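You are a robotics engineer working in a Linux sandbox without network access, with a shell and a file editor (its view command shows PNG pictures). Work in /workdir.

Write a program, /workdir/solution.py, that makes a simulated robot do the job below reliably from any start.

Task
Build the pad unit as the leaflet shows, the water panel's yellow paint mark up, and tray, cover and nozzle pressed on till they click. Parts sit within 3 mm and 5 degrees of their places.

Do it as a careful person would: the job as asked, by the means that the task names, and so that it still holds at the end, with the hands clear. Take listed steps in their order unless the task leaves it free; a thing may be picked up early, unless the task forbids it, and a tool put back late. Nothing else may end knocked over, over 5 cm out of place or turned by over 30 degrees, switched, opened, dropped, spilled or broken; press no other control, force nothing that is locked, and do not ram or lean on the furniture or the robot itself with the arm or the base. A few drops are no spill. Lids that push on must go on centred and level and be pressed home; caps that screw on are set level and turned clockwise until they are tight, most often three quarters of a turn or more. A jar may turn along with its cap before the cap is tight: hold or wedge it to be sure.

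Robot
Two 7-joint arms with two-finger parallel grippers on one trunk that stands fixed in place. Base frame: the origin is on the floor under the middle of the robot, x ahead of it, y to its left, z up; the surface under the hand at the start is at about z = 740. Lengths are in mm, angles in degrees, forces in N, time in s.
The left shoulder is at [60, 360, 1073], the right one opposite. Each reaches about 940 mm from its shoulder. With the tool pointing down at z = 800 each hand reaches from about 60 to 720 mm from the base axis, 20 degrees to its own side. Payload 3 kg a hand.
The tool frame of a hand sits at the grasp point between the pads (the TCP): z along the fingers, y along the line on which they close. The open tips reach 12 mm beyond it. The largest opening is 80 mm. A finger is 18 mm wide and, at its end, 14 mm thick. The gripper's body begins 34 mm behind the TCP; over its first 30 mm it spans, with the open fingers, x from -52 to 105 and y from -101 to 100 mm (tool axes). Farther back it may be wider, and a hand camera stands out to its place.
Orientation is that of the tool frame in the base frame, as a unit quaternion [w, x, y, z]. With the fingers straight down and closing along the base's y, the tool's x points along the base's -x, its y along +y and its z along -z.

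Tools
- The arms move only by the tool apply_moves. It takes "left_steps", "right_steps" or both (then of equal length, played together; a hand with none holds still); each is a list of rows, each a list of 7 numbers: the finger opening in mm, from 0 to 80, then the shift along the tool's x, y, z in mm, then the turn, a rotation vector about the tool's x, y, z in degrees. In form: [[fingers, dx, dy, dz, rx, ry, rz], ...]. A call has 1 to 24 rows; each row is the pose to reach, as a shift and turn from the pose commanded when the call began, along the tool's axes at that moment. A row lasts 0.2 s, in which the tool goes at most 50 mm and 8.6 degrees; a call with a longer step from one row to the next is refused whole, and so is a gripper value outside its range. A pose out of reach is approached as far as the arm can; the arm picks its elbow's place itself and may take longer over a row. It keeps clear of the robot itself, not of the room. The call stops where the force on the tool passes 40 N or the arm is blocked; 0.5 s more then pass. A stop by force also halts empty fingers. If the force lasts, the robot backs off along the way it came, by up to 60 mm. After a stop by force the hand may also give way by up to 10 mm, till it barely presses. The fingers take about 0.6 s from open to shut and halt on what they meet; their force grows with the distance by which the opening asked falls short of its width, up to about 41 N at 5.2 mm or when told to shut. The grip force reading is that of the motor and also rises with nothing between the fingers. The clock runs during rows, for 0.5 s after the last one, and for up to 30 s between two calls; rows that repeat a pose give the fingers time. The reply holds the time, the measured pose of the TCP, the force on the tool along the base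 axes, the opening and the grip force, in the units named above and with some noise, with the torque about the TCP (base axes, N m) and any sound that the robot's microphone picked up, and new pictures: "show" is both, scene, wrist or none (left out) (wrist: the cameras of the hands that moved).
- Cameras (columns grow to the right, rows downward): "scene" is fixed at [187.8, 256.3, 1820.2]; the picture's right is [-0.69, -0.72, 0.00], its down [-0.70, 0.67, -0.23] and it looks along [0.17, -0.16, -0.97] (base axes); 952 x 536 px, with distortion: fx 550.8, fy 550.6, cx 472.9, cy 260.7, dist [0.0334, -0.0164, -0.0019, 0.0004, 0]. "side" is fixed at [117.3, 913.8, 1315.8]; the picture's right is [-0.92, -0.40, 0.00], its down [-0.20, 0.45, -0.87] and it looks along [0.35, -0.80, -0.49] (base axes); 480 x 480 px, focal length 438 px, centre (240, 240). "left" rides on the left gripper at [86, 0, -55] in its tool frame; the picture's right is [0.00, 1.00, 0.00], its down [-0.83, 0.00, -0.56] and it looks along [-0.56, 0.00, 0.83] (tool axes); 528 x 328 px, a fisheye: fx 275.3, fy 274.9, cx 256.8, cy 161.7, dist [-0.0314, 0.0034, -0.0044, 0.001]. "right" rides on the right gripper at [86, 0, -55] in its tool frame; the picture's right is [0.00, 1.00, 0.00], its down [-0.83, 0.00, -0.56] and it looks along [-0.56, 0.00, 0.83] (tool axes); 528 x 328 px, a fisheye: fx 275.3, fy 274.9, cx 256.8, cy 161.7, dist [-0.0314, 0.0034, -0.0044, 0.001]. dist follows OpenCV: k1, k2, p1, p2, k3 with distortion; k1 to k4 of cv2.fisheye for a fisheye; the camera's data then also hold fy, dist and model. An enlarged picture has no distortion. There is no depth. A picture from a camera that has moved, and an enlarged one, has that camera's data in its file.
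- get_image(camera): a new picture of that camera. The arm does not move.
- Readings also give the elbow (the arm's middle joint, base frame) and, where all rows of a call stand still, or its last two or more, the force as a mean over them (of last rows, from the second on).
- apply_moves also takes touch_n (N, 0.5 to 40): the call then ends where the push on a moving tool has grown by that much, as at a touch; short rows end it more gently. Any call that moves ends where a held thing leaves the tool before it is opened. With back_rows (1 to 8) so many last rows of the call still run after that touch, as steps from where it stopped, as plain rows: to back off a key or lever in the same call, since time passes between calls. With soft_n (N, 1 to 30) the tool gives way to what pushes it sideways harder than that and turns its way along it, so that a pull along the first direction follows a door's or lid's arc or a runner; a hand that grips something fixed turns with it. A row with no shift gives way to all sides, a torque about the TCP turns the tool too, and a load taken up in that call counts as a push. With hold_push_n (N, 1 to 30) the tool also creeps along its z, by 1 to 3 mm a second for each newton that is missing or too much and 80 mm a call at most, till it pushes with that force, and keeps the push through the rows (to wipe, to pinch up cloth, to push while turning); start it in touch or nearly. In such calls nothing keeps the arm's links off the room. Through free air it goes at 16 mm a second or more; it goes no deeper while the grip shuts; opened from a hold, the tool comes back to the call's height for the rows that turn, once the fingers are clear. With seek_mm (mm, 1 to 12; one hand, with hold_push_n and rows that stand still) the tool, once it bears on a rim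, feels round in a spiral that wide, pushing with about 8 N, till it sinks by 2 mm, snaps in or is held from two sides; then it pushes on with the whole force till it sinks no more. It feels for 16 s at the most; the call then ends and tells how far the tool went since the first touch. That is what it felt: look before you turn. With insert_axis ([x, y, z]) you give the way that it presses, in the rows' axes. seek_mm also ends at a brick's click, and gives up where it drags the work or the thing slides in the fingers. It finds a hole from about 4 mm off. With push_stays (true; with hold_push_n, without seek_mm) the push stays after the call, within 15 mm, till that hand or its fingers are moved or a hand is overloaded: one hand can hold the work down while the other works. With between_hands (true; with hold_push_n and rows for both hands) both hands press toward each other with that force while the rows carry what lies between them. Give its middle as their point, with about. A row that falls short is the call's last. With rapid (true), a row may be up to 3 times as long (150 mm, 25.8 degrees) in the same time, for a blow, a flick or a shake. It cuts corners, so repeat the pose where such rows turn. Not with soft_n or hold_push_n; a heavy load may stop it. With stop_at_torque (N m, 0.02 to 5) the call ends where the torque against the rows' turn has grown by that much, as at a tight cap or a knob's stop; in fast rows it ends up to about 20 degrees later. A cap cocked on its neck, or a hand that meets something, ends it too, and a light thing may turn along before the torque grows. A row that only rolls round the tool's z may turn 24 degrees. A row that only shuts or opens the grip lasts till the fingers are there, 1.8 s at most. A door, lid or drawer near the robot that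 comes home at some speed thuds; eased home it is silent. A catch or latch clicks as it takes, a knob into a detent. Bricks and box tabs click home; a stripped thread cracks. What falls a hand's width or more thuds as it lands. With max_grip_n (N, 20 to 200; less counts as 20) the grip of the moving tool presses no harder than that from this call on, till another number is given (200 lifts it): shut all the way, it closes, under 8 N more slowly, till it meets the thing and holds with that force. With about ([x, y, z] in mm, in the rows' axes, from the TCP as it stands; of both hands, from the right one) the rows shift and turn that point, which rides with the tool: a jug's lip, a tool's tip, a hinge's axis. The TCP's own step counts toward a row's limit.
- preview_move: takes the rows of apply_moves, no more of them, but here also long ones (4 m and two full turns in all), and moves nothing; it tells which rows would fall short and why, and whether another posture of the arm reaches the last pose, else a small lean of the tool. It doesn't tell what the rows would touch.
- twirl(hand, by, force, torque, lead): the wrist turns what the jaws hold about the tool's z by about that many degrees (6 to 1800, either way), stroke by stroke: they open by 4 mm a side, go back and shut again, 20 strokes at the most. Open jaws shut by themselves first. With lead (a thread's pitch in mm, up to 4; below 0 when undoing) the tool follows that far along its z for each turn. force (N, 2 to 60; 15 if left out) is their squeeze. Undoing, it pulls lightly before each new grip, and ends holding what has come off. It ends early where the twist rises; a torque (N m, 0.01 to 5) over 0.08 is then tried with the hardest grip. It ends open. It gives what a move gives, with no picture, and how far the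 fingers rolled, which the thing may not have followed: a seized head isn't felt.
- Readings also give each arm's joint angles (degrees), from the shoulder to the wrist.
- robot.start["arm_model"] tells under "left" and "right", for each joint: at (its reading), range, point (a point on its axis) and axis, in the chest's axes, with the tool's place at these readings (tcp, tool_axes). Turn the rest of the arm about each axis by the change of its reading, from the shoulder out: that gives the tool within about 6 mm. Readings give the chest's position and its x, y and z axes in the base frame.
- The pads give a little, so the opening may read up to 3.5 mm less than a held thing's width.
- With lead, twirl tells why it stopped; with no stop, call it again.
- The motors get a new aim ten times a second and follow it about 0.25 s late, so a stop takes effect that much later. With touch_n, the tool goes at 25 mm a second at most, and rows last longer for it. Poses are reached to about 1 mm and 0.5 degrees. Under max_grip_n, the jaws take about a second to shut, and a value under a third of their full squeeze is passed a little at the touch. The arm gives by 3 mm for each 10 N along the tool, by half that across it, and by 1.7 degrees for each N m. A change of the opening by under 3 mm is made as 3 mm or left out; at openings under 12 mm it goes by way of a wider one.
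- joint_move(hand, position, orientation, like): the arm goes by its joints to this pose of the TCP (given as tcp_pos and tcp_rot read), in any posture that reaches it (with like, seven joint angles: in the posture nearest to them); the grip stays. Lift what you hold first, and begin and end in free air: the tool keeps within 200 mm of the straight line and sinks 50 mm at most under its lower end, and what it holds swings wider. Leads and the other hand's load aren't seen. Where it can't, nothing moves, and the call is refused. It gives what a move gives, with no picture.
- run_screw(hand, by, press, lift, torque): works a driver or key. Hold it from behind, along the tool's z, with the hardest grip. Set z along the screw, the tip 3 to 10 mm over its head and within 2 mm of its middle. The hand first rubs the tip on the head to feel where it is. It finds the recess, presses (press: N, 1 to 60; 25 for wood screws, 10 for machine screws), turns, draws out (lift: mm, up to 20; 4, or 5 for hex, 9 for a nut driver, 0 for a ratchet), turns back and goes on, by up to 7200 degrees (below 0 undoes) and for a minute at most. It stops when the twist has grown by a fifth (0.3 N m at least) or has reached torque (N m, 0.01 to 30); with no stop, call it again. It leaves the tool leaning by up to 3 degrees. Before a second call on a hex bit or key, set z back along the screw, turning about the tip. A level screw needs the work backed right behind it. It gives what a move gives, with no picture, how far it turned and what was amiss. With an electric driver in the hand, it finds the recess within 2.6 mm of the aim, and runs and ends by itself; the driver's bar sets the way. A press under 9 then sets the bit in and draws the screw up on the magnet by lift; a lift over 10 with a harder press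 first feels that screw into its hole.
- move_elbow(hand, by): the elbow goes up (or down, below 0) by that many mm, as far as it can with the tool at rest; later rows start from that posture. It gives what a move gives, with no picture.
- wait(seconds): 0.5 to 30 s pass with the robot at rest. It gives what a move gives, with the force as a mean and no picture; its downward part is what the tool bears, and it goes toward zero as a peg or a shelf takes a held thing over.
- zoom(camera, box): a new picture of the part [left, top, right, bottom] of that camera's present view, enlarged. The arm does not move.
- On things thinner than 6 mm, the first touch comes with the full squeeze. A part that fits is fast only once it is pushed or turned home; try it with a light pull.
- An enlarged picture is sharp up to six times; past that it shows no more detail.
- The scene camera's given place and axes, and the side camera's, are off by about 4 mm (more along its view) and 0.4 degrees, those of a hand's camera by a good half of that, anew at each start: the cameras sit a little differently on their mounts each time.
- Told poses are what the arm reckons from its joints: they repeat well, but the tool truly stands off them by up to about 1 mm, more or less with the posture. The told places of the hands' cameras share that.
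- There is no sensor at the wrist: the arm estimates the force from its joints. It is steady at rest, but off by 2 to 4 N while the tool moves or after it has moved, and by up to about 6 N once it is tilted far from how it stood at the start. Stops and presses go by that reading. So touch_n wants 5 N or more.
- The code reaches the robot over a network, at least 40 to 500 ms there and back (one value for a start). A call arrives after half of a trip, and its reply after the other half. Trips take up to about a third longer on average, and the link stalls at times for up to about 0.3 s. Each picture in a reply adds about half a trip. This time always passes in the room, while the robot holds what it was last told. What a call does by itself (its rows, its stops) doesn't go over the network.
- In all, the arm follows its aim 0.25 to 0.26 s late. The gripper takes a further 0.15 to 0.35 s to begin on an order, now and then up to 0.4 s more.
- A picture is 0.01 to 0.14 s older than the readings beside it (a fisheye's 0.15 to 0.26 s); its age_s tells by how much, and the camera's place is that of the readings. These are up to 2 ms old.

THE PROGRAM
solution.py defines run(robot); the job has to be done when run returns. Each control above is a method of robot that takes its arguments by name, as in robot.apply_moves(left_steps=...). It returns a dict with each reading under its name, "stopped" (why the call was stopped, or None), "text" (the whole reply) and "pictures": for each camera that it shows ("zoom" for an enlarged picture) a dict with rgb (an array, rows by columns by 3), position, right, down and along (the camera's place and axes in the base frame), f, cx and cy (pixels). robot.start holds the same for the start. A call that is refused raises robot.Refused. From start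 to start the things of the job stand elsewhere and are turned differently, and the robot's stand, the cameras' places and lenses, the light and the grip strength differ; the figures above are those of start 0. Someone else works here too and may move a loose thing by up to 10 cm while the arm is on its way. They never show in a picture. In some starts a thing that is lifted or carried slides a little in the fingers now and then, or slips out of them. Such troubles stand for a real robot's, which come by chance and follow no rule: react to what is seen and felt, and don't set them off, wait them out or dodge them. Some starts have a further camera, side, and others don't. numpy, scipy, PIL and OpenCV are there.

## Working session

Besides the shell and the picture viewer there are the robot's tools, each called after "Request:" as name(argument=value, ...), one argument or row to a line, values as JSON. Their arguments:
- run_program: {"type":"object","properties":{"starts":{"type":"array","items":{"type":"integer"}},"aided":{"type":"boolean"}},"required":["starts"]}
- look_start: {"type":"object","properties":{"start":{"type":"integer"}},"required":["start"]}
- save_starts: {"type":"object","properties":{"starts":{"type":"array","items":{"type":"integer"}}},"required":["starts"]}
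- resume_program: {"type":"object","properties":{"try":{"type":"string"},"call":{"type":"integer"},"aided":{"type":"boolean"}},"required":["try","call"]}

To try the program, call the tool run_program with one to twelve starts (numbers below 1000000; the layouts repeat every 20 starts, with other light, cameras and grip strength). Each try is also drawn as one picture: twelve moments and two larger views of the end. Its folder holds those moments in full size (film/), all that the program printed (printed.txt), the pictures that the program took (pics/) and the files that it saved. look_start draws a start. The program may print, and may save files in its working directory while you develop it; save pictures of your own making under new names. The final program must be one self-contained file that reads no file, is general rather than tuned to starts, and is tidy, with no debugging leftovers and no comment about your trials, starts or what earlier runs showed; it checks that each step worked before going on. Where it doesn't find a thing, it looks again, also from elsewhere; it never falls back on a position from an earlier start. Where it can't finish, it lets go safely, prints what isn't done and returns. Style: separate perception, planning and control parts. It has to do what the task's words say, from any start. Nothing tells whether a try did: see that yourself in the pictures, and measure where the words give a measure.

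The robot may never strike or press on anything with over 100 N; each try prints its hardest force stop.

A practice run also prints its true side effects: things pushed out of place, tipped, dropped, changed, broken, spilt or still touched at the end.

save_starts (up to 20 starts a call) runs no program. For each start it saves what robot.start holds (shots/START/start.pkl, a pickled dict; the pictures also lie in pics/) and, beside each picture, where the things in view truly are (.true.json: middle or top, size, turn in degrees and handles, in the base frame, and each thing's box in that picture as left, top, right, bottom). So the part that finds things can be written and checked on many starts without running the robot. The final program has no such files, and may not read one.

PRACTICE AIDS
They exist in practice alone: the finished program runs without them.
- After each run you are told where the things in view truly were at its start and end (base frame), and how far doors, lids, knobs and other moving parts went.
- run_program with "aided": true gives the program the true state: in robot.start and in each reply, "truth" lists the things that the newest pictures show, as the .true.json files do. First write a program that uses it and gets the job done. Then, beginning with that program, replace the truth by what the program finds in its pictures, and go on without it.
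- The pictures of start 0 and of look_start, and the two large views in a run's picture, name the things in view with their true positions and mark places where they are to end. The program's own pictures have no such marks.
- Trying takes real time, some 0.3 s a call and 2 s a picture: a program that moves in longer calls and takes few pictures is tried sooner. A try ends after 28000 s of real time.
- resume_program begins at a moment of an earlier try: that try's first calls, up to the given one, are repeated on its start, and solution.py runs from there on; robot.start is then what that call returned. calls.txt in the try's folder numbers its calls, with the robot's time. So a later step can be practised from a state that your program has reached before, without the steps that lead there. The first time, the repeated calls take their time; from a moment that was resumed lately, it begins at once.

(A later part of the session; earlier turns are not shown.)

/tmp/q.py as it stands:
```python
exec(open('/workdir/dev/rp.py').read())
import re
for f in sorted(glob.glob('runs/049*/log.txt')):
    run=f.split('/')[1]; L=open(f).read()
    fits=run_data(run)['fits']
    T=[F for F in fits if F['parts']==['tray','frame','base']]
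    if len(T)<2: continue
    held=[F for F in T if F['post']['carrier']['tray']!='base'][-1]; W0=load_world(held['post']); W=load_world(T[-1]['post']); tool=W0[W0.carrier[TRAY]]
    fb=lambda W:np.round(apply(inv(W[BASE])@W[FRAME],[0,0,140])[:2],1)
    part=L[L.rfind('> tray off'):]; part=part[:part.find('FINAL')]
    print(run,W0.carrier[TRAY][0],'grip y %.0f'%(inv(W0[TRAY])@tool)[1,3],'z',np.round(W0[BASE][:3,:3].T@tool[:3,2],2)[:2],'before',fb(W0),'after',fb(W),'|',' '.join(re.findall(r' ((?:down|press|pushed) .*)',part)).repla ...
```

```bash
cd /workdir; export OMP_NUM_THREADS=1; sed -i "s#glob.glob('runs/038\*/log.txt')+glob.glob('runs/04\*/log.txt')#glob.glob('runs/049*/log.txt')#" /tmp/q.py; python /tmp/q.py; for r in runs/049*; do echo "$r $(grep -h 'miss panel' $r/log.txt | awk '{printf "%s ", $NF}') $(grep -h END $r/log.txt | cut -c11-150 | tr -s ' ')"; done; grep -n "plots" runs/049_start163/log.txt; awk '/plan nozzle/{f=1} f' runs/049_start163/log.txt | grep -v "in view\|distinction\|identify s\|views" | cut -c1-230 | head -60
```

```text
049_start157 r grip y -12 z [-0. -0.] before [ 0.5 -1.4] after [ 0.7 -1.7] | down [-0.5 0.4 2.8] False [1.5 1. 1. ] press [0.4 1.1 1.1] True [1.8 0. 1. ]
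049_start159 r grip y -13 z [0. 0.] before [ 0.5 -0.4] after [ 1.4 -1.4] | down [-0.1 -0.4 3. ] False [-2.5 -0.4 -0.9] press [0.8 0.1 0.9] True [-1. -0.8 -0.7]
049_start162 r grip y -13 z [ 0.01 -0.01] before [ 0.1 -0.3] after [ 0.4 -1.3] | down [-0.9 -0.1 2.3] False [ 1.2 -0.1 1.8] press [0.4 0. 0.5] True [0.6 0.1 1.9]
049_start163 r grip y -14 z [0.01 0.06] before [0.2 0.4] after [ 0.7 -0.6] | down [-0.8 -0. 3. ] False [ 2. -0.9 1.5] press [ 1.1 -0.3 -0.1] True [ 0.4 -2.2 1.2]
049_start165 l grip y 13 z [ 0.01 -0.03] before [-0.1  1.4] after [0.2 1.9] | down [-0.3 -0.7 3.3] False [-0.4 -2. 0.9] press [ 1.3 -1.3 0.3] True [ 0.5 0.1 -0.3]
049_start167 l grip y 13 z [0.01 0.  ] before [0.1 0.8] after [0.4 1.4] | down [-1.5 -0.4 2.6] False [-0.4 -1.5 2.6] press [ 0. -0.6 0.8] True [ 0.3 -1.5 1.9]
runs/049_start157 2.2 0.7  END base [ 640. -115. 804.] strainer [ 0. 0. -34.] frame [ -1. 1. 129.] panel [ -1. 0. 134.] tray [ -1. 1. 261.] cover [ -1. 1. 
runs/049_start159 1.3  END base [490. -15. 804.] strainer [ -1. 1. -34.] frame [ 1. -1. 129.] panel [ 1. 1. 134.] tray [ 1. -1. 261.] cover [ 1. -1. 292
runs/049_start162 1.0  END base [ 640. -115. 804.] strainer [ 0. 0. -34.] frame [ 0. -1. 129.] panel [ -1. -1. 134.] tray [ 0. -1. 261.] cover [ 0. -1. 
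runs/049_start163 0.2  END base [590. 35. 804.] strainer [ -1. 0. -34.] frame [ -1. 1. 129.] panel [ -1. 0. 134.] tray [ -1. 1. 261.] cover [ -1. 1. 292
runs/049_start165 0.5  END base [540. -14. 804.] strainer [ 0. 0. -34.] frame [ 0. 1. 129.] panel [ -1. 1. 134.] tray [ 0. 1. 261.] cover [ 0. 1. 292
runs/049_start167 0.4  END base [590. -65. 804.] strainer [ 1. -1. -34.] frame [ 0. 1. 129.] panel [ 0. 0. 134.] tray [ 0. 1. 261.] cover [ 0. 1. 292
34: 19     9 plots taken [np.float64(-144.0), np.float64(0.0), np.float64(144.0), np.float64(288.0)]
377   484 plan nozzle ('right', '8.7', array([   4.,    0.,   22.,   -0., -102.,   -0.]), 30.5, array([ 30.,  14.,   0., 146., -13.,   9.,  22.]), array([ 589.,   36., 1110.]))
380   489 follow right 3 5.8s 72.0 want [ 30  14   0 146 -13   9  22] off 0.3
382   490 #80 follow 0.81:-2*,0.81:-6,0.82:-11 r nozzle 0.81 d0.4/0.0 T-B[ 1.  -0.9 -0.3] y-69.0 t90
382   490 moved by 0.4
387   499 #81 follow 0.76:-2*,0.77:-8,0.76:-13 r nozzle 0.76 d0.1/0.0 T-B[ 1.  -0.9 -0.2] y-69.0 t90
387   499 moved by 0.1
389   502 grip right nozzle 15.6 38.3 [ 2.6 -0.7  0.3]
391   506 #82 follow 0.00:0,0.00:-3,0.00:-6 NONE  nozzle 0.00 d0.0/0.0 T-B[ 14.4   4.6 -78.5] y-69.0 t90
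395   512 follow right 4 6.2s 91.0 want [  44    1    0  119 -103   45  -60] off 5.7
397   514 #83 follow 0.00:-2,0.00:-5,0.00:-8 NONE r nozzle 0.00 d0.3/0.0 T-B[11.  -0.8 -2. ] y89.0 t1; cover 0.53 d0.1/0.0 T-B[-0.1  0.2  0.1] y-90.0 t0; tray 0.00 d0.1/0.0 T-B[-0.1  0.2  0.1] y-91.0 t0
399   519 follow left 2 5.4s 69.0 want [  4  37   0  63  56 116 -13] off 0.6
402   520 #84 follow 0.00:18,0.53:6,0.85:6* lr nozzle 0.85 d11.0/2.2 T-B[ 0.2 -0.9  0.7] y89.0 t1; cover 0.73 d0.3/0.0 T-B[-0.2  0.   0.2] y-90.0 t0; tray 0.76 d0.3/0.0 T-B[-0.2  0.1  0.2] y-91.0 t0
402   520   > nozzle off [-10.5   1.2  49.    1.4  -1.4  -0. ] doubt [0.24 0.97 0.28] ('slid', array([ 0.1, -0.2, 11.6, -0.4, -1.5, -1.6]))
403   523 TEXT ['heard: thud', 'stopped in row 5 (right hand): the held thing left the tool; the commanded pose is now the measured one']
404   524 TEXT ['heard: thud']
404   524 TROUBLE the nozzle slipped out of the fingers
407   531 follow left 2 4.4s 68.0 want [-28 -32   0 131   0  81 -28] off 0.4
409   535 follow right 2 3.9s 99.0 want [-28 -32   0 131   0  81 -28] off 0.4
412   538 #85 follow 0.00:7,0.51:-5*,0.65:-13 s nozzle 0.51 d6.5/1.7 T-B[ 160.3   64.8 -363.2] y24.0 t90; cover 0.78 d0.0/0.0 T-B[-0.2  0.1  0.2] y-90.0 t0; tray 0.86 d0.0/0.0 T-B[-0.1  0.1  0.2] y-91.0 t0
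414   544 follow left 2 5.9s 82.0 want [ 54 -12   0 118 -54  68 -87] off 1.0
417   545 #86 follow 0.00:15,0.44:-14,0.57:-9* ls nozzle 0.57 d18.3/10.3 T-B[ 147.4   71.3 -353.3] y24.0 t90; cover 0.80 d0.2/0.1 T-B[-0.1  0.2  0.1] y-90.0 t0; tray 0.81 d0.2/0.1 T-B[-0.   0.2  0.1] y-91.0 t0
419   552 follow left 2 6.6s 83.0 want [-28 -32   0 131   0  81 -28] off 0.3
421   556 follow right 2 4.3s 85.0 want [ 58   1   0 105 -54  71 -85] off 6.8
424   558 #87 follow 0.42:14*,0.65:11,0.50:10 rs nozzle 0.42 d0.8/2.8 T-B[ 147.    71.4 -353.7] y24.0 t90; cover 0.75 d0.2/0.0 T-B[-0.2  0.2  0.2] y-90.0 t0; tray 0.86 d0.2/0.0 T-B[-0.2  0.2  0.2] y-91.0 t0
424   558 TROUBLE the nozzle is not in the unit
426   563 follow right 2 5.0s 79.0 want [-28 -32   0 131   0  81 -28] off 0.3
435   572 follow right 3 7.8s 78.0 want [ 51  -4   0 126 -31  73 -56] off 2.9
439   577 follow right 3 4.6s 75.0 want [-28 -32   0 131   0  81 -28] off 0.2
441   582 follow left 2 4.2s 59.0 want [ 31  -6   0 115 -23  92 -45] off 0.7
444   583 #96 identify l nozzle 0.48 d3.7/17.0 T-B[ 125.7 -477.2    0. ] y24.0 t90
444   583 #97 identify l nozzle 0.45 d8.8/9.9 T-B[ 121.5 -479.6   -0. ] y24.0 t90
445   583 #98 identify l nozzle 0.35 d7.2/7.1 T-B[ 121.6 -476.4    0. ] y24.0 t90
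445   583 #99 identify l nozzle 0.36 d0.7/8.0 T-B[ 126.3 -481.1   -0. ] y24.0 t90
446   583 #100 identify l nozzle 0.40 d7.5/0.5 T-B[ 114.  -464.5   -0. ] y24.0 t90
446   583 #101 identify l nozzle 0.42 d4.3/2.7 T-B[ 120.2 -464.3    0. ] y24.0 t90
447   583 #102 identify l nozzle 0.28 d17.6/0.1 T-B[ 117.6 -462.9  -13. ] y24.0 t90
447   583 #103 identify l nozzle 0.46 d10.8/6.5 T-B[ 138.2 -470.3  -13. ] y24.0 t90
449   589 follow left 2 6.5s 59.0 want [-28 -32   0 131   0  81 -28] off 0.3
451   594 follow right 2 4.4s 62.0 want [ 34  -5   0 116 -33  74 -75] off 2.9
454   595 #104 identify r nozzle 0.42 d4.0/1.8 T-B[ 10.8  16.4 -13. ] y24.0 t90
454   595 #105 identify r nozzle 0.62 d22.1/7.1 T-B[ 26.3   6.3 -13. ] y24.0 t90
456   600 follow right 2 5.2s 59.0 want [-28 -32   0 131   0  81 -28] off 0.3
457   602 follow left 2 2.2s 43.0 want [ 15   8   0 111 -29  78 -54] off 0.6
460   603 #106 identify l nozzle 0.33 d7.8/15.5 T-B[ 125.  -488.4   -0. ] y24.0 t90
460   603 #107 identify l nozzle 0.34 d4.6/5.5 T-B[ 125.1 -485.4    0. ] y24.0 t90
461   603 #108 identify l nozzle 0.39 d2.8/2.4 T-B[ 125.  -479.1    0. ] y24.0 t90
461   603 #109 identify l nozzle 0.41 d5.6/4.4 T-B[ 127.7 -478.5    0.1] y24.0 t90
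462   603 #110 identify l nozzle 0.82 d8.4/1.4 T-B[ 1.  -0.2  0. ] y24.0 t90
462   603 #111 identify l nozzle 0.45 d5.4/3.3 T-B[  8.9 -11.6   0. ] y24.0 t90
463   603 #112 identify l nozzle 0.43 d1.1/12.0 T-B[ 13.1 -16.2 -13. ] y24.0 t90
463   603 #113 identify l nozzle 0.53 d4.0/0.5 T-B[  9.4 -12.9 -13. ] y24.0 t90
464   603 #114 identify l nozzle 0.45 d5.9/11.2 T-B[ 120.2 -461.5  -13. ] y24.0 t90
464   603 #115 identify l nozzle 0.48 d12.5/0.3 T-B[ 124.7 -450.5  -13. ] y24.0 t90
464   603 plan nozzle None
464   603 aside nozzle None
464   603 slide nozzle None
464   603 TROUBLE there is no room to grasp the nozzle
465   610 follow left 2 6.6s 44.0 want [-28 -32   0 131   0  81 -28] off 0.4
474   620 follow right 3 9.0s 78.0 want [ 51  -4   0 126 -31  73 -56] off 3.6
478   626 follow right 3 5.5s 75.0 want [-28 -32   0 131   0  81 -28] off 0.5
```

View /workdir/runs/049_start163/film.png

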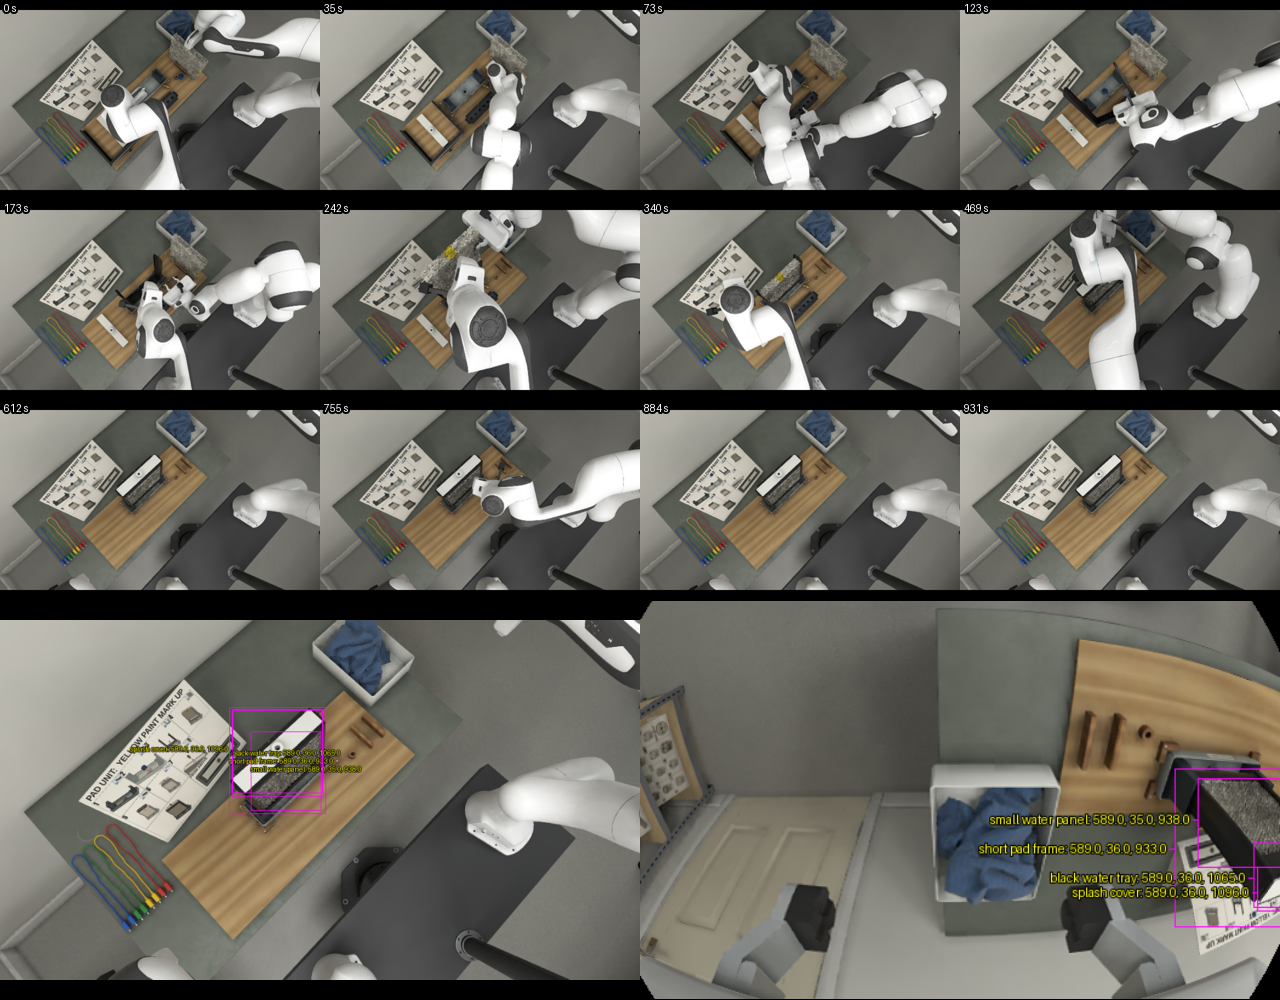

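```bash
cd /workdir && wc -l src/*.py && cat src/70_job.py
```

```text
    37 src/00_head.py
   168 src/10_geometry.py
   107 src/25_robot.py
    69 src/28_outline.py
   104 src/29_shapes.py
   186 src/30_kit.py
   171 src/38_world.py
   324 src/42_fit.py
   132 src/44_search.py
   265 src/46_eyes.py
   338 src/50_planning.py
   204 src/60_control.py
   525 src/70_job.py
  2630 total
# ==================================================================================================
# The job
# ==================================================================================================

ATTEMPTS = 10         # at each part
MOST_KNOCKS = 3       # after which the job is given up
AWKWARD = 11.0        # the cost of a plan from which on the part is first moved to a better place
TOUCH, PRESS = 8.0, 30.0
CAMERAS = (*SIDES, "scene")
MISHAPS = (Trouble, ValueError, LookupError)      # the last two come of a picture with too little in it


class Job:
    def __init__(self, robot):
        self.world = World()
        self.link = Link(robot, self.world)
        self.hands = [Hand(self.link, self.world, name) for name in SIDES]
        self.planner = Planner(self.world, self.hands)
        self.eyes = Eyes(self.link, self.world, self.hands)
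        self.plan = None         # by which the part in hand was picked up
        self.source = None       # where it lay
        self.errand = False      # it was picked up only to be laid down another way
        self.failures = 0        # at putting it in with this grip
        self.corrections = 0     # how often it has been taken up again to set it better
        self.dropped = False
        self.knocks = 0

    @property
    def holder(self):
        return next((hand for hand in self.hands if hand.load), None)

    # ---- Moving about ----

    def go(self, hand, posture):
        """Takes an arm to a posture, by another route if the robot does not follow the first."""
        snags = []
        while len(snags) < 3:
            snag = hand.follow(self.planner.route(hand, posture, snags))
            if snag is None:
                return
            snags.append(snag)
        raise Refusal(f"the {hand.name} arm did not get where it was sent")

    def travel(self, hand, tool, near=None):
        """Takes the hand through free air to a tool pose, in a posture near the given one."""
        q, margin = self.planner.postures(hand.arm, tool[None]) if near is None else hand.arm.solve(tool[None], near)
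        if margin[0] < 0:
            raise Trouble(f"the {hand.name} hand cannot reach there")
        if np.greater(apart(hand.pose, tool), (4, 3)).any() or np.abs(hand.joints - q[0]).max() > 30:
            self.go(hand, q[0])

    def travel_to_any(self, hand, postures):
        """Takes the hand to the first of these postures that it can get to. Tells whether it did."""
        for q in postures[:4]:
            with suppress(Refusal):
                self.go(hand, q)
                return True
        return False

    def withdraw(self, hand):
        target = self.planner.way_out(hand)
        if target is not None:
            hand.line(target)

    def park(self, hand):
        self.travel(hand, shift(400, 540 * hand.side, 1200) @ DOWN)
        hand.set_fingers(80)

    def park_both(self):
        """Parks the hands, the one that is farther over on its own side first."""
        for hand in sorted(self.hands, key=lambda hand: -hand.side * hand.pose[1, 3]):
            self.park(hand)

    # ---- Finding the parts ----

    def lookouts(self):
        """Yields cameras that look at the board: the scene camera, then a hand's from place after place."""
        self.park_both()
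        yield "scene"
        for x, y in ((-60, -200), (-60, 200), (60, -300), (60, 300), (-100, 0), (120, 0)):
            spot = apply(self.world.board if BASE in self.world else shift(500, 0, BOARD_TOP), (x, y, 0))
            hand = self.hands[int(spot[1] < 0)]
            self.park(self.planner.other(hand))
            views = self.planner.viewpoints(hand, spot, (330, 400, 480), (65, 85), lambda view: view[2, 2] * 20)
            if self.travel_to_any(hand, views):
                yield hand.name

    def get_ready(self):
        for hand in self.hands:
            hand.line(shift(z=max(0, 1150 - hand.aim[2, 3])) @ hand.aim, 0.5)
        self.park_both()
        for hand in self.hands:
            self.eyes.calibrate(hand)
        if not any(map(self.eyes.find_base, self.lookouts())):
            raise Trouble("the base was not found")
        self.eyes.survey("scene", ORDER)
        self.eyes.register()
        self.eyes.look_behind_board()

    def search(self, wanted):
        """Looks for all loose parts, and goes on looking for those whose place is not known."""
        missing = [part for part in ORDER if part not in self.world.mounted]
        for camera in self.lookouts():
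            self.eyes.survey(camera, missing)
            missing = [part for part in missing if part not in self.world]
            if not missing:
                break
        if wanted in missing:
            raise Trouble(f"the {wanted.name} was not found")

    # ---- Picking up and putting down ----

    def stays_put(self, hand, part, tolerance):
        """Looks at a part that the hand is about to grasp. Tells whether it is where it was, as far as can be seen."""
        before = self.world[part]
        if len(self.eyes.in_sight(hand.name, part)) < 8:
            log('out of sight')  #D
            return True
        if self.eyes.survey(hand.name, [part]):
            self.eyes.disbelieve(part)
            raise Trouble(f"the {part.name} is no longer where it was")
        if len(self.planner.equal_turns(part)) > 8:
            self.world.local[part] = inv(self.world[BASE]) @ pose(self.world[part][:3, 3], before[:3, :3])
        corners = part.solids.corners
        moved = np.linalg.norm(apply(self.world[part], corners) - apply(before, corners), axis=1).max()
        log('moved by %.1f' % moved)  #D
        return moved < tolerance

    def approach(self, hand, tool, opening):
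        hand.set_fingers(opening)
        hand.line(tool @ shift(z=-45))
        if hand.feel([tool], TOUCH) and hand.feel([tool], 1.5 * TOUCH):
            raise Trouble("the fingers met something on the way to a part")

    def get_to(self, part, plan):
        """Brings the open fingers to a part. Leaves it, and tells so, if it has been moved meanwhile."""
        hand = plan.hand
        stance, opening = plan.grasp.stance(True)
        self.planner.tried.append(self.world[part] @ stance)
        self.park(self.planner.other(hand))
        hand.set_fingers(80)
        self.travel(hand, self.world[part] @ stance @ shift(z=-BACK_OFF), plan.pick)
        if not self.stays_put(hand, part, 8):
            return False
        self.approach(hand, self.world[part] @ stance, opening)
        if not self.stays_put(hand, part, 4):
            self.withdraw(hand)
            return False
        hand.line(self.world[part] @ stance)
        return True

    def lay_hold(self, part, plan):
        """Grips a part. Tells whether it was still there."""
        if not self.get_to(part, plan):
            return False
        self.plan, self.failures, self.dropped, self.errand = plan, 0, False, False
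        plan.hand.grip(part, plan.grasp)
        return True

    def pick(self, part, plan, errand=False):
        """Picks a part up from the board. Tells whether it was still there to be picked."""
        hand = plan.hand
        if not self.lay_hold(part, plan):
            return False
        self.source, self.errand = self.world[part], errand
        hand.line(shift(z=10) @ hand.aim)
        hand.line(hand.aim @ shift(z=10 - BACK_OFF))
        self.eyes.inspect([hand.name], part, hand.grasp.slip, hand.pose)
        return True

    def let_go(self, hand):
        hand.release()
        hand.line(hand.aim @ shift(z=-BACK_OFF))

    def put_down(self, hand, place, near=None):
        part = hand.load
        self.travel(hand, shift(z=SET_DOWN) @ place @ inv(hand.held), near)
        self.eyes.inspect([hand.name], part, hand.grasp.slip, hand.pose)
        hand.line(shift(z=12) @ place @ inv(hand.held))
        hand.feel([shift(z=-20) @ hand.aim], 6, 2)
        self.let_go(hand)
        self.world.suppose(part, place, flat(2, 2) + REST_ERROR)

    def pass_on(self, hand, plan):
        """Lets the other hand take the load."""
        part = hand.load
        dev_plan('second', part, plan)  #D
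        if not plan:
            raise Trouble(f"the {part.name} cannot be handed over")
        plan.hand.set_fingers(80)
        self.travel(plan.hand, self.world[part] @ plan.grasp.tool @ shift(z=-BACK_OFF), plan.pick)
        self.watch(hand)
        self.approach(plan.hand, self.world[part] @ plan.grasp.tool, plan.grasp.opening)
        plan.hand.grip(part, plan.grasp)
        self.let_go(hand)

    def find_anew(self, part):
        self.world.forget(part)
        self.search(part)

    def make_room(self, part):
        """Slides a part that cannot be got at to where it has more room."""
        plan = part.rim and self.planner.slide(part)
        dev_plan('slide', part, plan or None)  #D
        if not plan:
            self.eyes.disbelieve(part)
            raise Trouble(f"there is no room to grasp the {part.name}")
        hand = plan.hand
        if self.get_to(part, plan):
            if hand.feel([shift(z=-45) @ hand.aim], TOUCH, 2):
                path = [between(pose(), plan.target, share) @ hand.aim for share in np.linspace(0, 1, MAX_ROWS) ** 1.5]
                hand.play(path, hold_push_n=0.75 * TOUCH, touch_n=3 * TOUCH)
            hand.line(shift(z=BACK_OFF) @ hand.aim)
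            self.find_anew(part)

    def tip_upright(self, part, plan):
        """Tips a part that lies on its side back upright."""
        if self.get_to(part, plan):
            plan.hand.feel([step @ plan.hand.aim for step in righting(part, self.world[part])[1]], 1.5 * TOUCH)
            plan.hand.line(shift(z=BACK_OFF) @ plan.hand.aim)
            self.find_anew(part)

    def turn_over(self, part, plan):
        """Passes a part that lies upside down from one hand to the other, and sets it down upright."""
        places = self.planner.free_places(part)
        if self.pick(part, plan, errand=True):
            hand, helper = plan.hand, self.planner.other(plan.hand)
            place, posture = self.planner.meeting(hand)
            self.travel(hand, place @ inv(hand.held), posture)
            onward = self.planner.transfer(part, part.grasps, [helper], places, SET_DOWN)
            self.pass_on(hand, onward)
            self.source = onward.target
            self.park(hand)
            self.put_down(helper, onward.target, onward.place)
            self.find_anew(part)

    def set_upright(self, part):
        """Does the next thing toward setting a fallen part upright."""
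        plan = self.planner.handling(part, self.world[part])
        dev_plan('upright', part, plan)  #D
        if not plan:
            self.make_room(part)
        elif self.world[part][2, 2] < 0:
            self.turn_over(part, plan)
        else:
            self.tip_upright(part, plan)

    def take(self, part):
        """Picks a part up in a grasp that serves to mount it, after moving it to a better place if need be."""
        moves = 0
        for _ in range(7):
            if part.rim and not part.lies_as_usual(self.world[part]):
                self.set_upright(part)
                continue
            plan, aside = self.planner.transfer(part, part.grasps, self.hands, *self.planner.seats(part)), None
            dev_plan('plan', part, plan)  #D
            if part.spare_grasps and (not plan or (plan.cost > AWKWARD and not moves)):
                places = self.planner.free_places(part)
                aside = self.planner.transfer(part, part.spare_grasps, self.hands, places, SET_DOWN)
                dev_plan('aside', part, aside)  #D
            if aside and (not plan or aside.cost < plan.cost - 1):
                if self.pick(part, aside, errand=True):
                    self.put_down(aside.hand, aside.target, aside.place)
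                    self.stays_put(aside.hand, part, 0)
                    moves += 1
            elif not plan:
                self.make_room(part)
            elif self.pick(part, plan):
                return
        raise Trouble(f"the {part.name} could not be picked up")

    # ---- Mounting ----

    def holding(self, hand, height, deviation=pose()):
        """The tool's pose that holds the load at this height over its seat."""
        part = hand.load
        seat = nearest_turn(part, self.world.seat(part), self.world[part] if hand.grasp.second else self.plan.target)
        return shift(z=height) @ seat @ deviation @ inv(hand.held)

    def post_watch(self, hand, height):
        """Takes the other hand to where its camera best shows how the load, at this height, stands to the unit."""
        part, helper = hand.load, self.planner.other(hand)
        now = self.world.feet_offsets(part)[:, 2].mean()
        down = shift(z=-min(now, 200))
        swept = hand.solids().at(down) + hand.solids().at(shift(*-BACK_OFF * hand.pose[:3, 2]) @ down)
        mouth = apply(self.world.seat(part), (0, 0, part.depth + part.foot[2]))
        doubt = self.eyes.judge_of_views(hand, helper, now - height)
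        helper.set_fingers(80)
        views = self.planner.viewpoints(helper, mouth, np.array([150, 210, 290]) + 0.7 * part.foot[1], (8, 28, 48, 65),
                                        lambda view: 12 * doubt(view), swept)
        self.travel_to_any(helper, views)

    def watch(self, hand):
        """Looks at how the load stands to the unit."""
        if not self.eyes.inspect(CAMERAS, hand.load, hand.grasp.slip, hand.pose):
            raise Trouble(f"the {hand.load.name} cannot be seen in the {hand.name} hand")
        dev_state(self, hand.load)  #D

    def line_up(self, hand, height):
        """Lowers the load to this height over its seat, and sees to it that it is in line there."""
        for _ in range(3):
            now = max(self.world.feet_offsets(hand.load)[:, 2].mean(), height)
            if hand.feel([self.holding(hand, now), self.holding(hand, height)], TOUCH):
                raise Trouble(f"the {hand.load.name} met something on its way down")
            self.watch(hand)
            if np.less(apart(hand.aim, self.holding(hand, height)), (2, 1)).all():
                return
        raise Trouble(f"the {hand.load.name} could not be lined up")

    def thread(self, hand):
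        """Enters a load that is held by one end, and sees to it that both ends have gone in."""
        part = hand.load
        path = [self.holding(hand, part.depth, step) for step in threading(part, hand.grasp)]
        if hand.feel(path, TOUCH):
            raise Trouble(f"the {part.name} met something as it went in")
        self.watch(hand)
        if self.world.feet_offsets(part)[:, 2].max() > part.depth - 7:
            raise Trouble(f"an end of the {part.name} has not gone in")

    def hand_over(self, hand):
        """Lets the other hand take the load, which stands in the unit, by its upper edge."""
        part, helper = hand.load, self.planner.other(hand)
        self.line_up(hand, HAND_OVER)
        plan = self.planner.reach(part, self.world[part], part.second_grasps, [helper], shift(z=-HAND_OVER))
        self.pass_on(hand, plan)

    def is_down(self, part):
        """Tells whether a part is on its seat, or so near it that it only needs pressing home."""
        limit = min(12 if part.clicks else 7, part.depth - 3)
        return self.link.clicked or self.world.feet_offsets(part)[:, 2].max() < limit

    def lower(self, hand):
        """Lowers the load onto its seat, and presses it home if it is to click."""
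        part = hand.load
        now = self.world.feet_offsets(part)[:, 2].mean()
        self.link.clicked = False
        hand.feel([self.holding(hand, now)] * 2 + [self.holding(hand, -9)], TOUCH, 2)
        log('down', np.round(self.world.feet_offsets(part).mean(0), 1), self.link.clicked, hand._reading('wrist_force'))  #D
        if part.clicks and not self.link.clicked and self.is_down(part):
            hand.feel([shift(z=-30) @ hand.aim], PRESS, 1.26)
            log('press', np.round(self.world.feet_offsets(part).mean(0), 1), self.link.clicked, hand._reading('wrist_force'))  #D
        if not self.link.clicked:
            self.watch(hand)
        if not self.is_down(part):
            raise Trouble(f"the {part.name} has not gone down to its seat")

    def insert(self):
        """Takes the part in hand into the unit and lets go of it there."""
        hand = self.holder
        part = hand.load
        if not hand.grasp.second:
            self.travel(hand, self.holding(hand, part.depth + HOVER), self.plan.place)
            self.eyes.inspect([hand.name], part, hand.grasp.slip, hand.pose)
            self.post_watch(hand, part.depth + 5)
            self.watch(hand)
            self.line_up(hand, part.depth + 5)
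            if part is NOZZLE and self.failures < 2 and abs(self.eyes.gauge_roll(hand.name)) > 4:
                raise Trouble("the nozzle has rolled in the fingers")
            if abs(hand.grasp.tool[1, 3]) > 100:
                self.thread(hand)
            elif part.depth > 30:
                self.line_up(hand, part.depth - 15)
            if part.second_grasps:
                self.hand_over(hand)
                hand = self.holder
        if hand.grasp.second:
            self.post_watch(hand, 15)
            self.watch(hand)
            self.line_up(hand, 15)
        self.lower(hand)
        self.let_go(hand)

    def look_over(self, part):
        """Looks at a part that has been left in the unit, if need be from elsewhere. Tells whether it is there."""
        needed, motion = (GOOD_SUPPORT, spread((4, 4, 10), 3)) if self.dropped else (LEAST_SUPPORT, spread(1.2, 0.5))
        for hand in (None, *self.hands):
            if hand:
                self.park(self.planner.other(hand))
                middle = part.solids.at(self.world[part]).middle[:3, 3]
                views = self.planner.viewpoints(hand, middle, (250, 350), (28, 48, 65), lambda view: 5 * view[2, 2])
                self.travel_to_any(hand, views)
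            if self.eyes.inspect(CAMERAS, part, motion, self.world[part]) >= needed or self.link.clicked:
                return True
        return False

    def gauge_panel(self):
        """Looks at the panel from straight above its middle, since from there its ragged ends mislead alike."""
        seat = self.world.seat(PANEL)
        top = apply(seat, (0, 0, -PANEL.foot[2]))
        for hand in sorted(self.hands, key=lambda hand: np.linalg.norm(hand.pose[:3, 3] - top)):
            self.park(self.planner.other(hand))
            hand.set_fingers(80)
            views = self.planner.viewpoints(hand, top, (230,), (89,), lambda view: 8 * abs(view[:3, 0] @ seat[:3, 0]))
            if self.travel_to_any(hand, views) and self.eyes.gauge_panel(hand.name):
                return

    def sits_well(self, part):
        if part is PANEL and self.is_down(part):
            self.gauge_panel()
        log('miss', part.name, '%.1f' % self.world.miss(part))  #D
        return self.is_down(part) and self.world.miss(part) < part.tolerance + 0.5 * self.corrections

    def press_home(self, part):
        """Presses on a part with the fingertips."""
        plan = self.planner.reach(part, self.world[part], part.pushes, self.hands)
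        dev_plan('push', part, plan)  #D
        if plan:
            hand, tool = plan.hand, self.world[part] @ plan.grasp.tool
            self.park(self.planner.other(hand))
            self.travel(hand, tool @ shift(z=-BACK_OFF), plan.pick)
            hand.set_fingers(plan.grasp.opening)
            hand.line(shift(z=15) @ tool)
            hand.feel([shift(z=-25) @ tool], PRESS + 5, 1.1)
            log('pushed', np.round(twist(inv(tool) @ hand.pose), 1), self.link.clicked, hand._reading('wrist_force'))  #D
            hand.line(shift(z=BACK_OFF / 2) @ tool)

    def take_again(self, part):
        """Lays hold of a part that stands in the unit."""
        self.corrections += 1
        plan = self.planner.reach(part, self.world[part], part.second_grasps or part.grasps, self.hands)
        dev_plan('again', part, plan)  #D
        if plan:
            self.lay_hold(part, replace(plan, target=self.world[part], place=plan.pick))

    def mount(self, part):
        """Does what is still to be done for a part to sit in its place."""
        if not self.holder and not self.world.over_seat(part):
            self.search(part)
            self.take(part)
        if self.holder:
            self.insert()
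        if not self.look_over(part):
            self.world.forget(part)
            raise Trouble(f"the {part.name} is not in the unit")
        dev_state(self, part, 'FINAL', self.link.clicked)  #D
        if part.clicks and not self.link.clicked and self.is_down(part):
            self.press_home(part)
        if not (self.link.clicked if part.clicks else self.sits_well(part)):
            self.take_again(part)
            raise Trouble(f"the {part.name} did not {'click' if part.clicks else 'sit well'}")
        self.world.note_mounted(part)

    # ---- Getting over trouble ----

    def get_clear(self):
        """Takes the hands away from what they are near, and a load out of the unit."""
        if self.holder and self.link.clicked and self.world.over_seat(self.holder.load):
            self.let_go(self.holder)
        holder = self.holder
        for hand in self.hands:
            if hand is not holder:
                self.withdraw(hand)
        if holder and self.world.over_seat(holder.load):
            with suppress(Refusal):
                self.park(self.planner.other(holder))
            height = 25 if holder.grasp.second else holder.load.depth + HOVER
            rise = height - self.world.feet_offsets(holder.load)[:, 2].min()
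            holder.line(shift(z=max(0, rise)) @ holder.aim, 0.15)
        elif holder:
            self.withdraw(holder)

    def put_back(self):
        """Sets down what a hand holds: where it came from, or in the unit if it already stands there."""
        hand = self.holder
        if hand and hand.grasp.second:
            hand.feel([shift(z=-2 * HAND_OVER) @ hand.aim], TOUCH, 2)
            self.let_go(hand)
        elif hand:
            self.park(self.planner.other(hand))
            self.put_down(hand, self.source)

    def recover(self, trouble):
        self.get_clear()
        if isinstance(trouble, Slip) and not self.holder:
            self.dropped = True
            self.park_both()
            if self.world.over_seat(trouble.part):
                self.world.suppose(trouble.part, self.world.nearest_seat(trouble.part), looseness(trouble.part))
            else:
                self.world.forget(trouble.part)
        if isinstance(trouble, Knock) and BASE in self.world and not self.eyes.locate("scene", BASE):
            self.eyes.find_base("scene")
        self.failures += 1
        if self.failures == 2 and self.holder:
            self.world.loosen([BASE], flat(3, 0.5), self.world[BASE])
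        if self.failures >= 3 or self.errand:
            self.put_back()

    def persist(self, step, *arguments):
        """Does a step, and after any trouble gets the hands clear and does it again."""
        trouble = None
        for _ in range(ATTEMPTS):
            try:
                if trouble:
                    self.recover(trouble)
                return step(*arguments)
            except MISHAPS as new_trouble:
                if not isinstance(new_trouble, Trouble): traceback.print_exc(file=LOG)  #D
                trouble = new_trouble
                print(f"Trouble: {trouble}.")
                log('TROUBLE', trouble)  #D
                self.knocks += isinstance(trouble, Knock)
                if self.knocks >= MOST_KNOCKS:
                    break
        raise trouble

    def run(self):
        try:
            self.persist(self.get_ready)
            for part in ORDER:
                self.corrections, self.link.clicked = 0, False
                self.persist(self.mount, part)
        except MISHAPS:
            print("Not mounted:", ", ".join(part.name for part in ORDER if part not in self.world.mounted))
            for step in (self.get_clear, self.put_back):
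                with suppress(*MISHAPS):
                    step()
        else:
            print("The pad unit is built.")
        with suppress(*MISHAPS):
            self.persist(self.park_both)


def run(robot):
    Job(robot).run()
```

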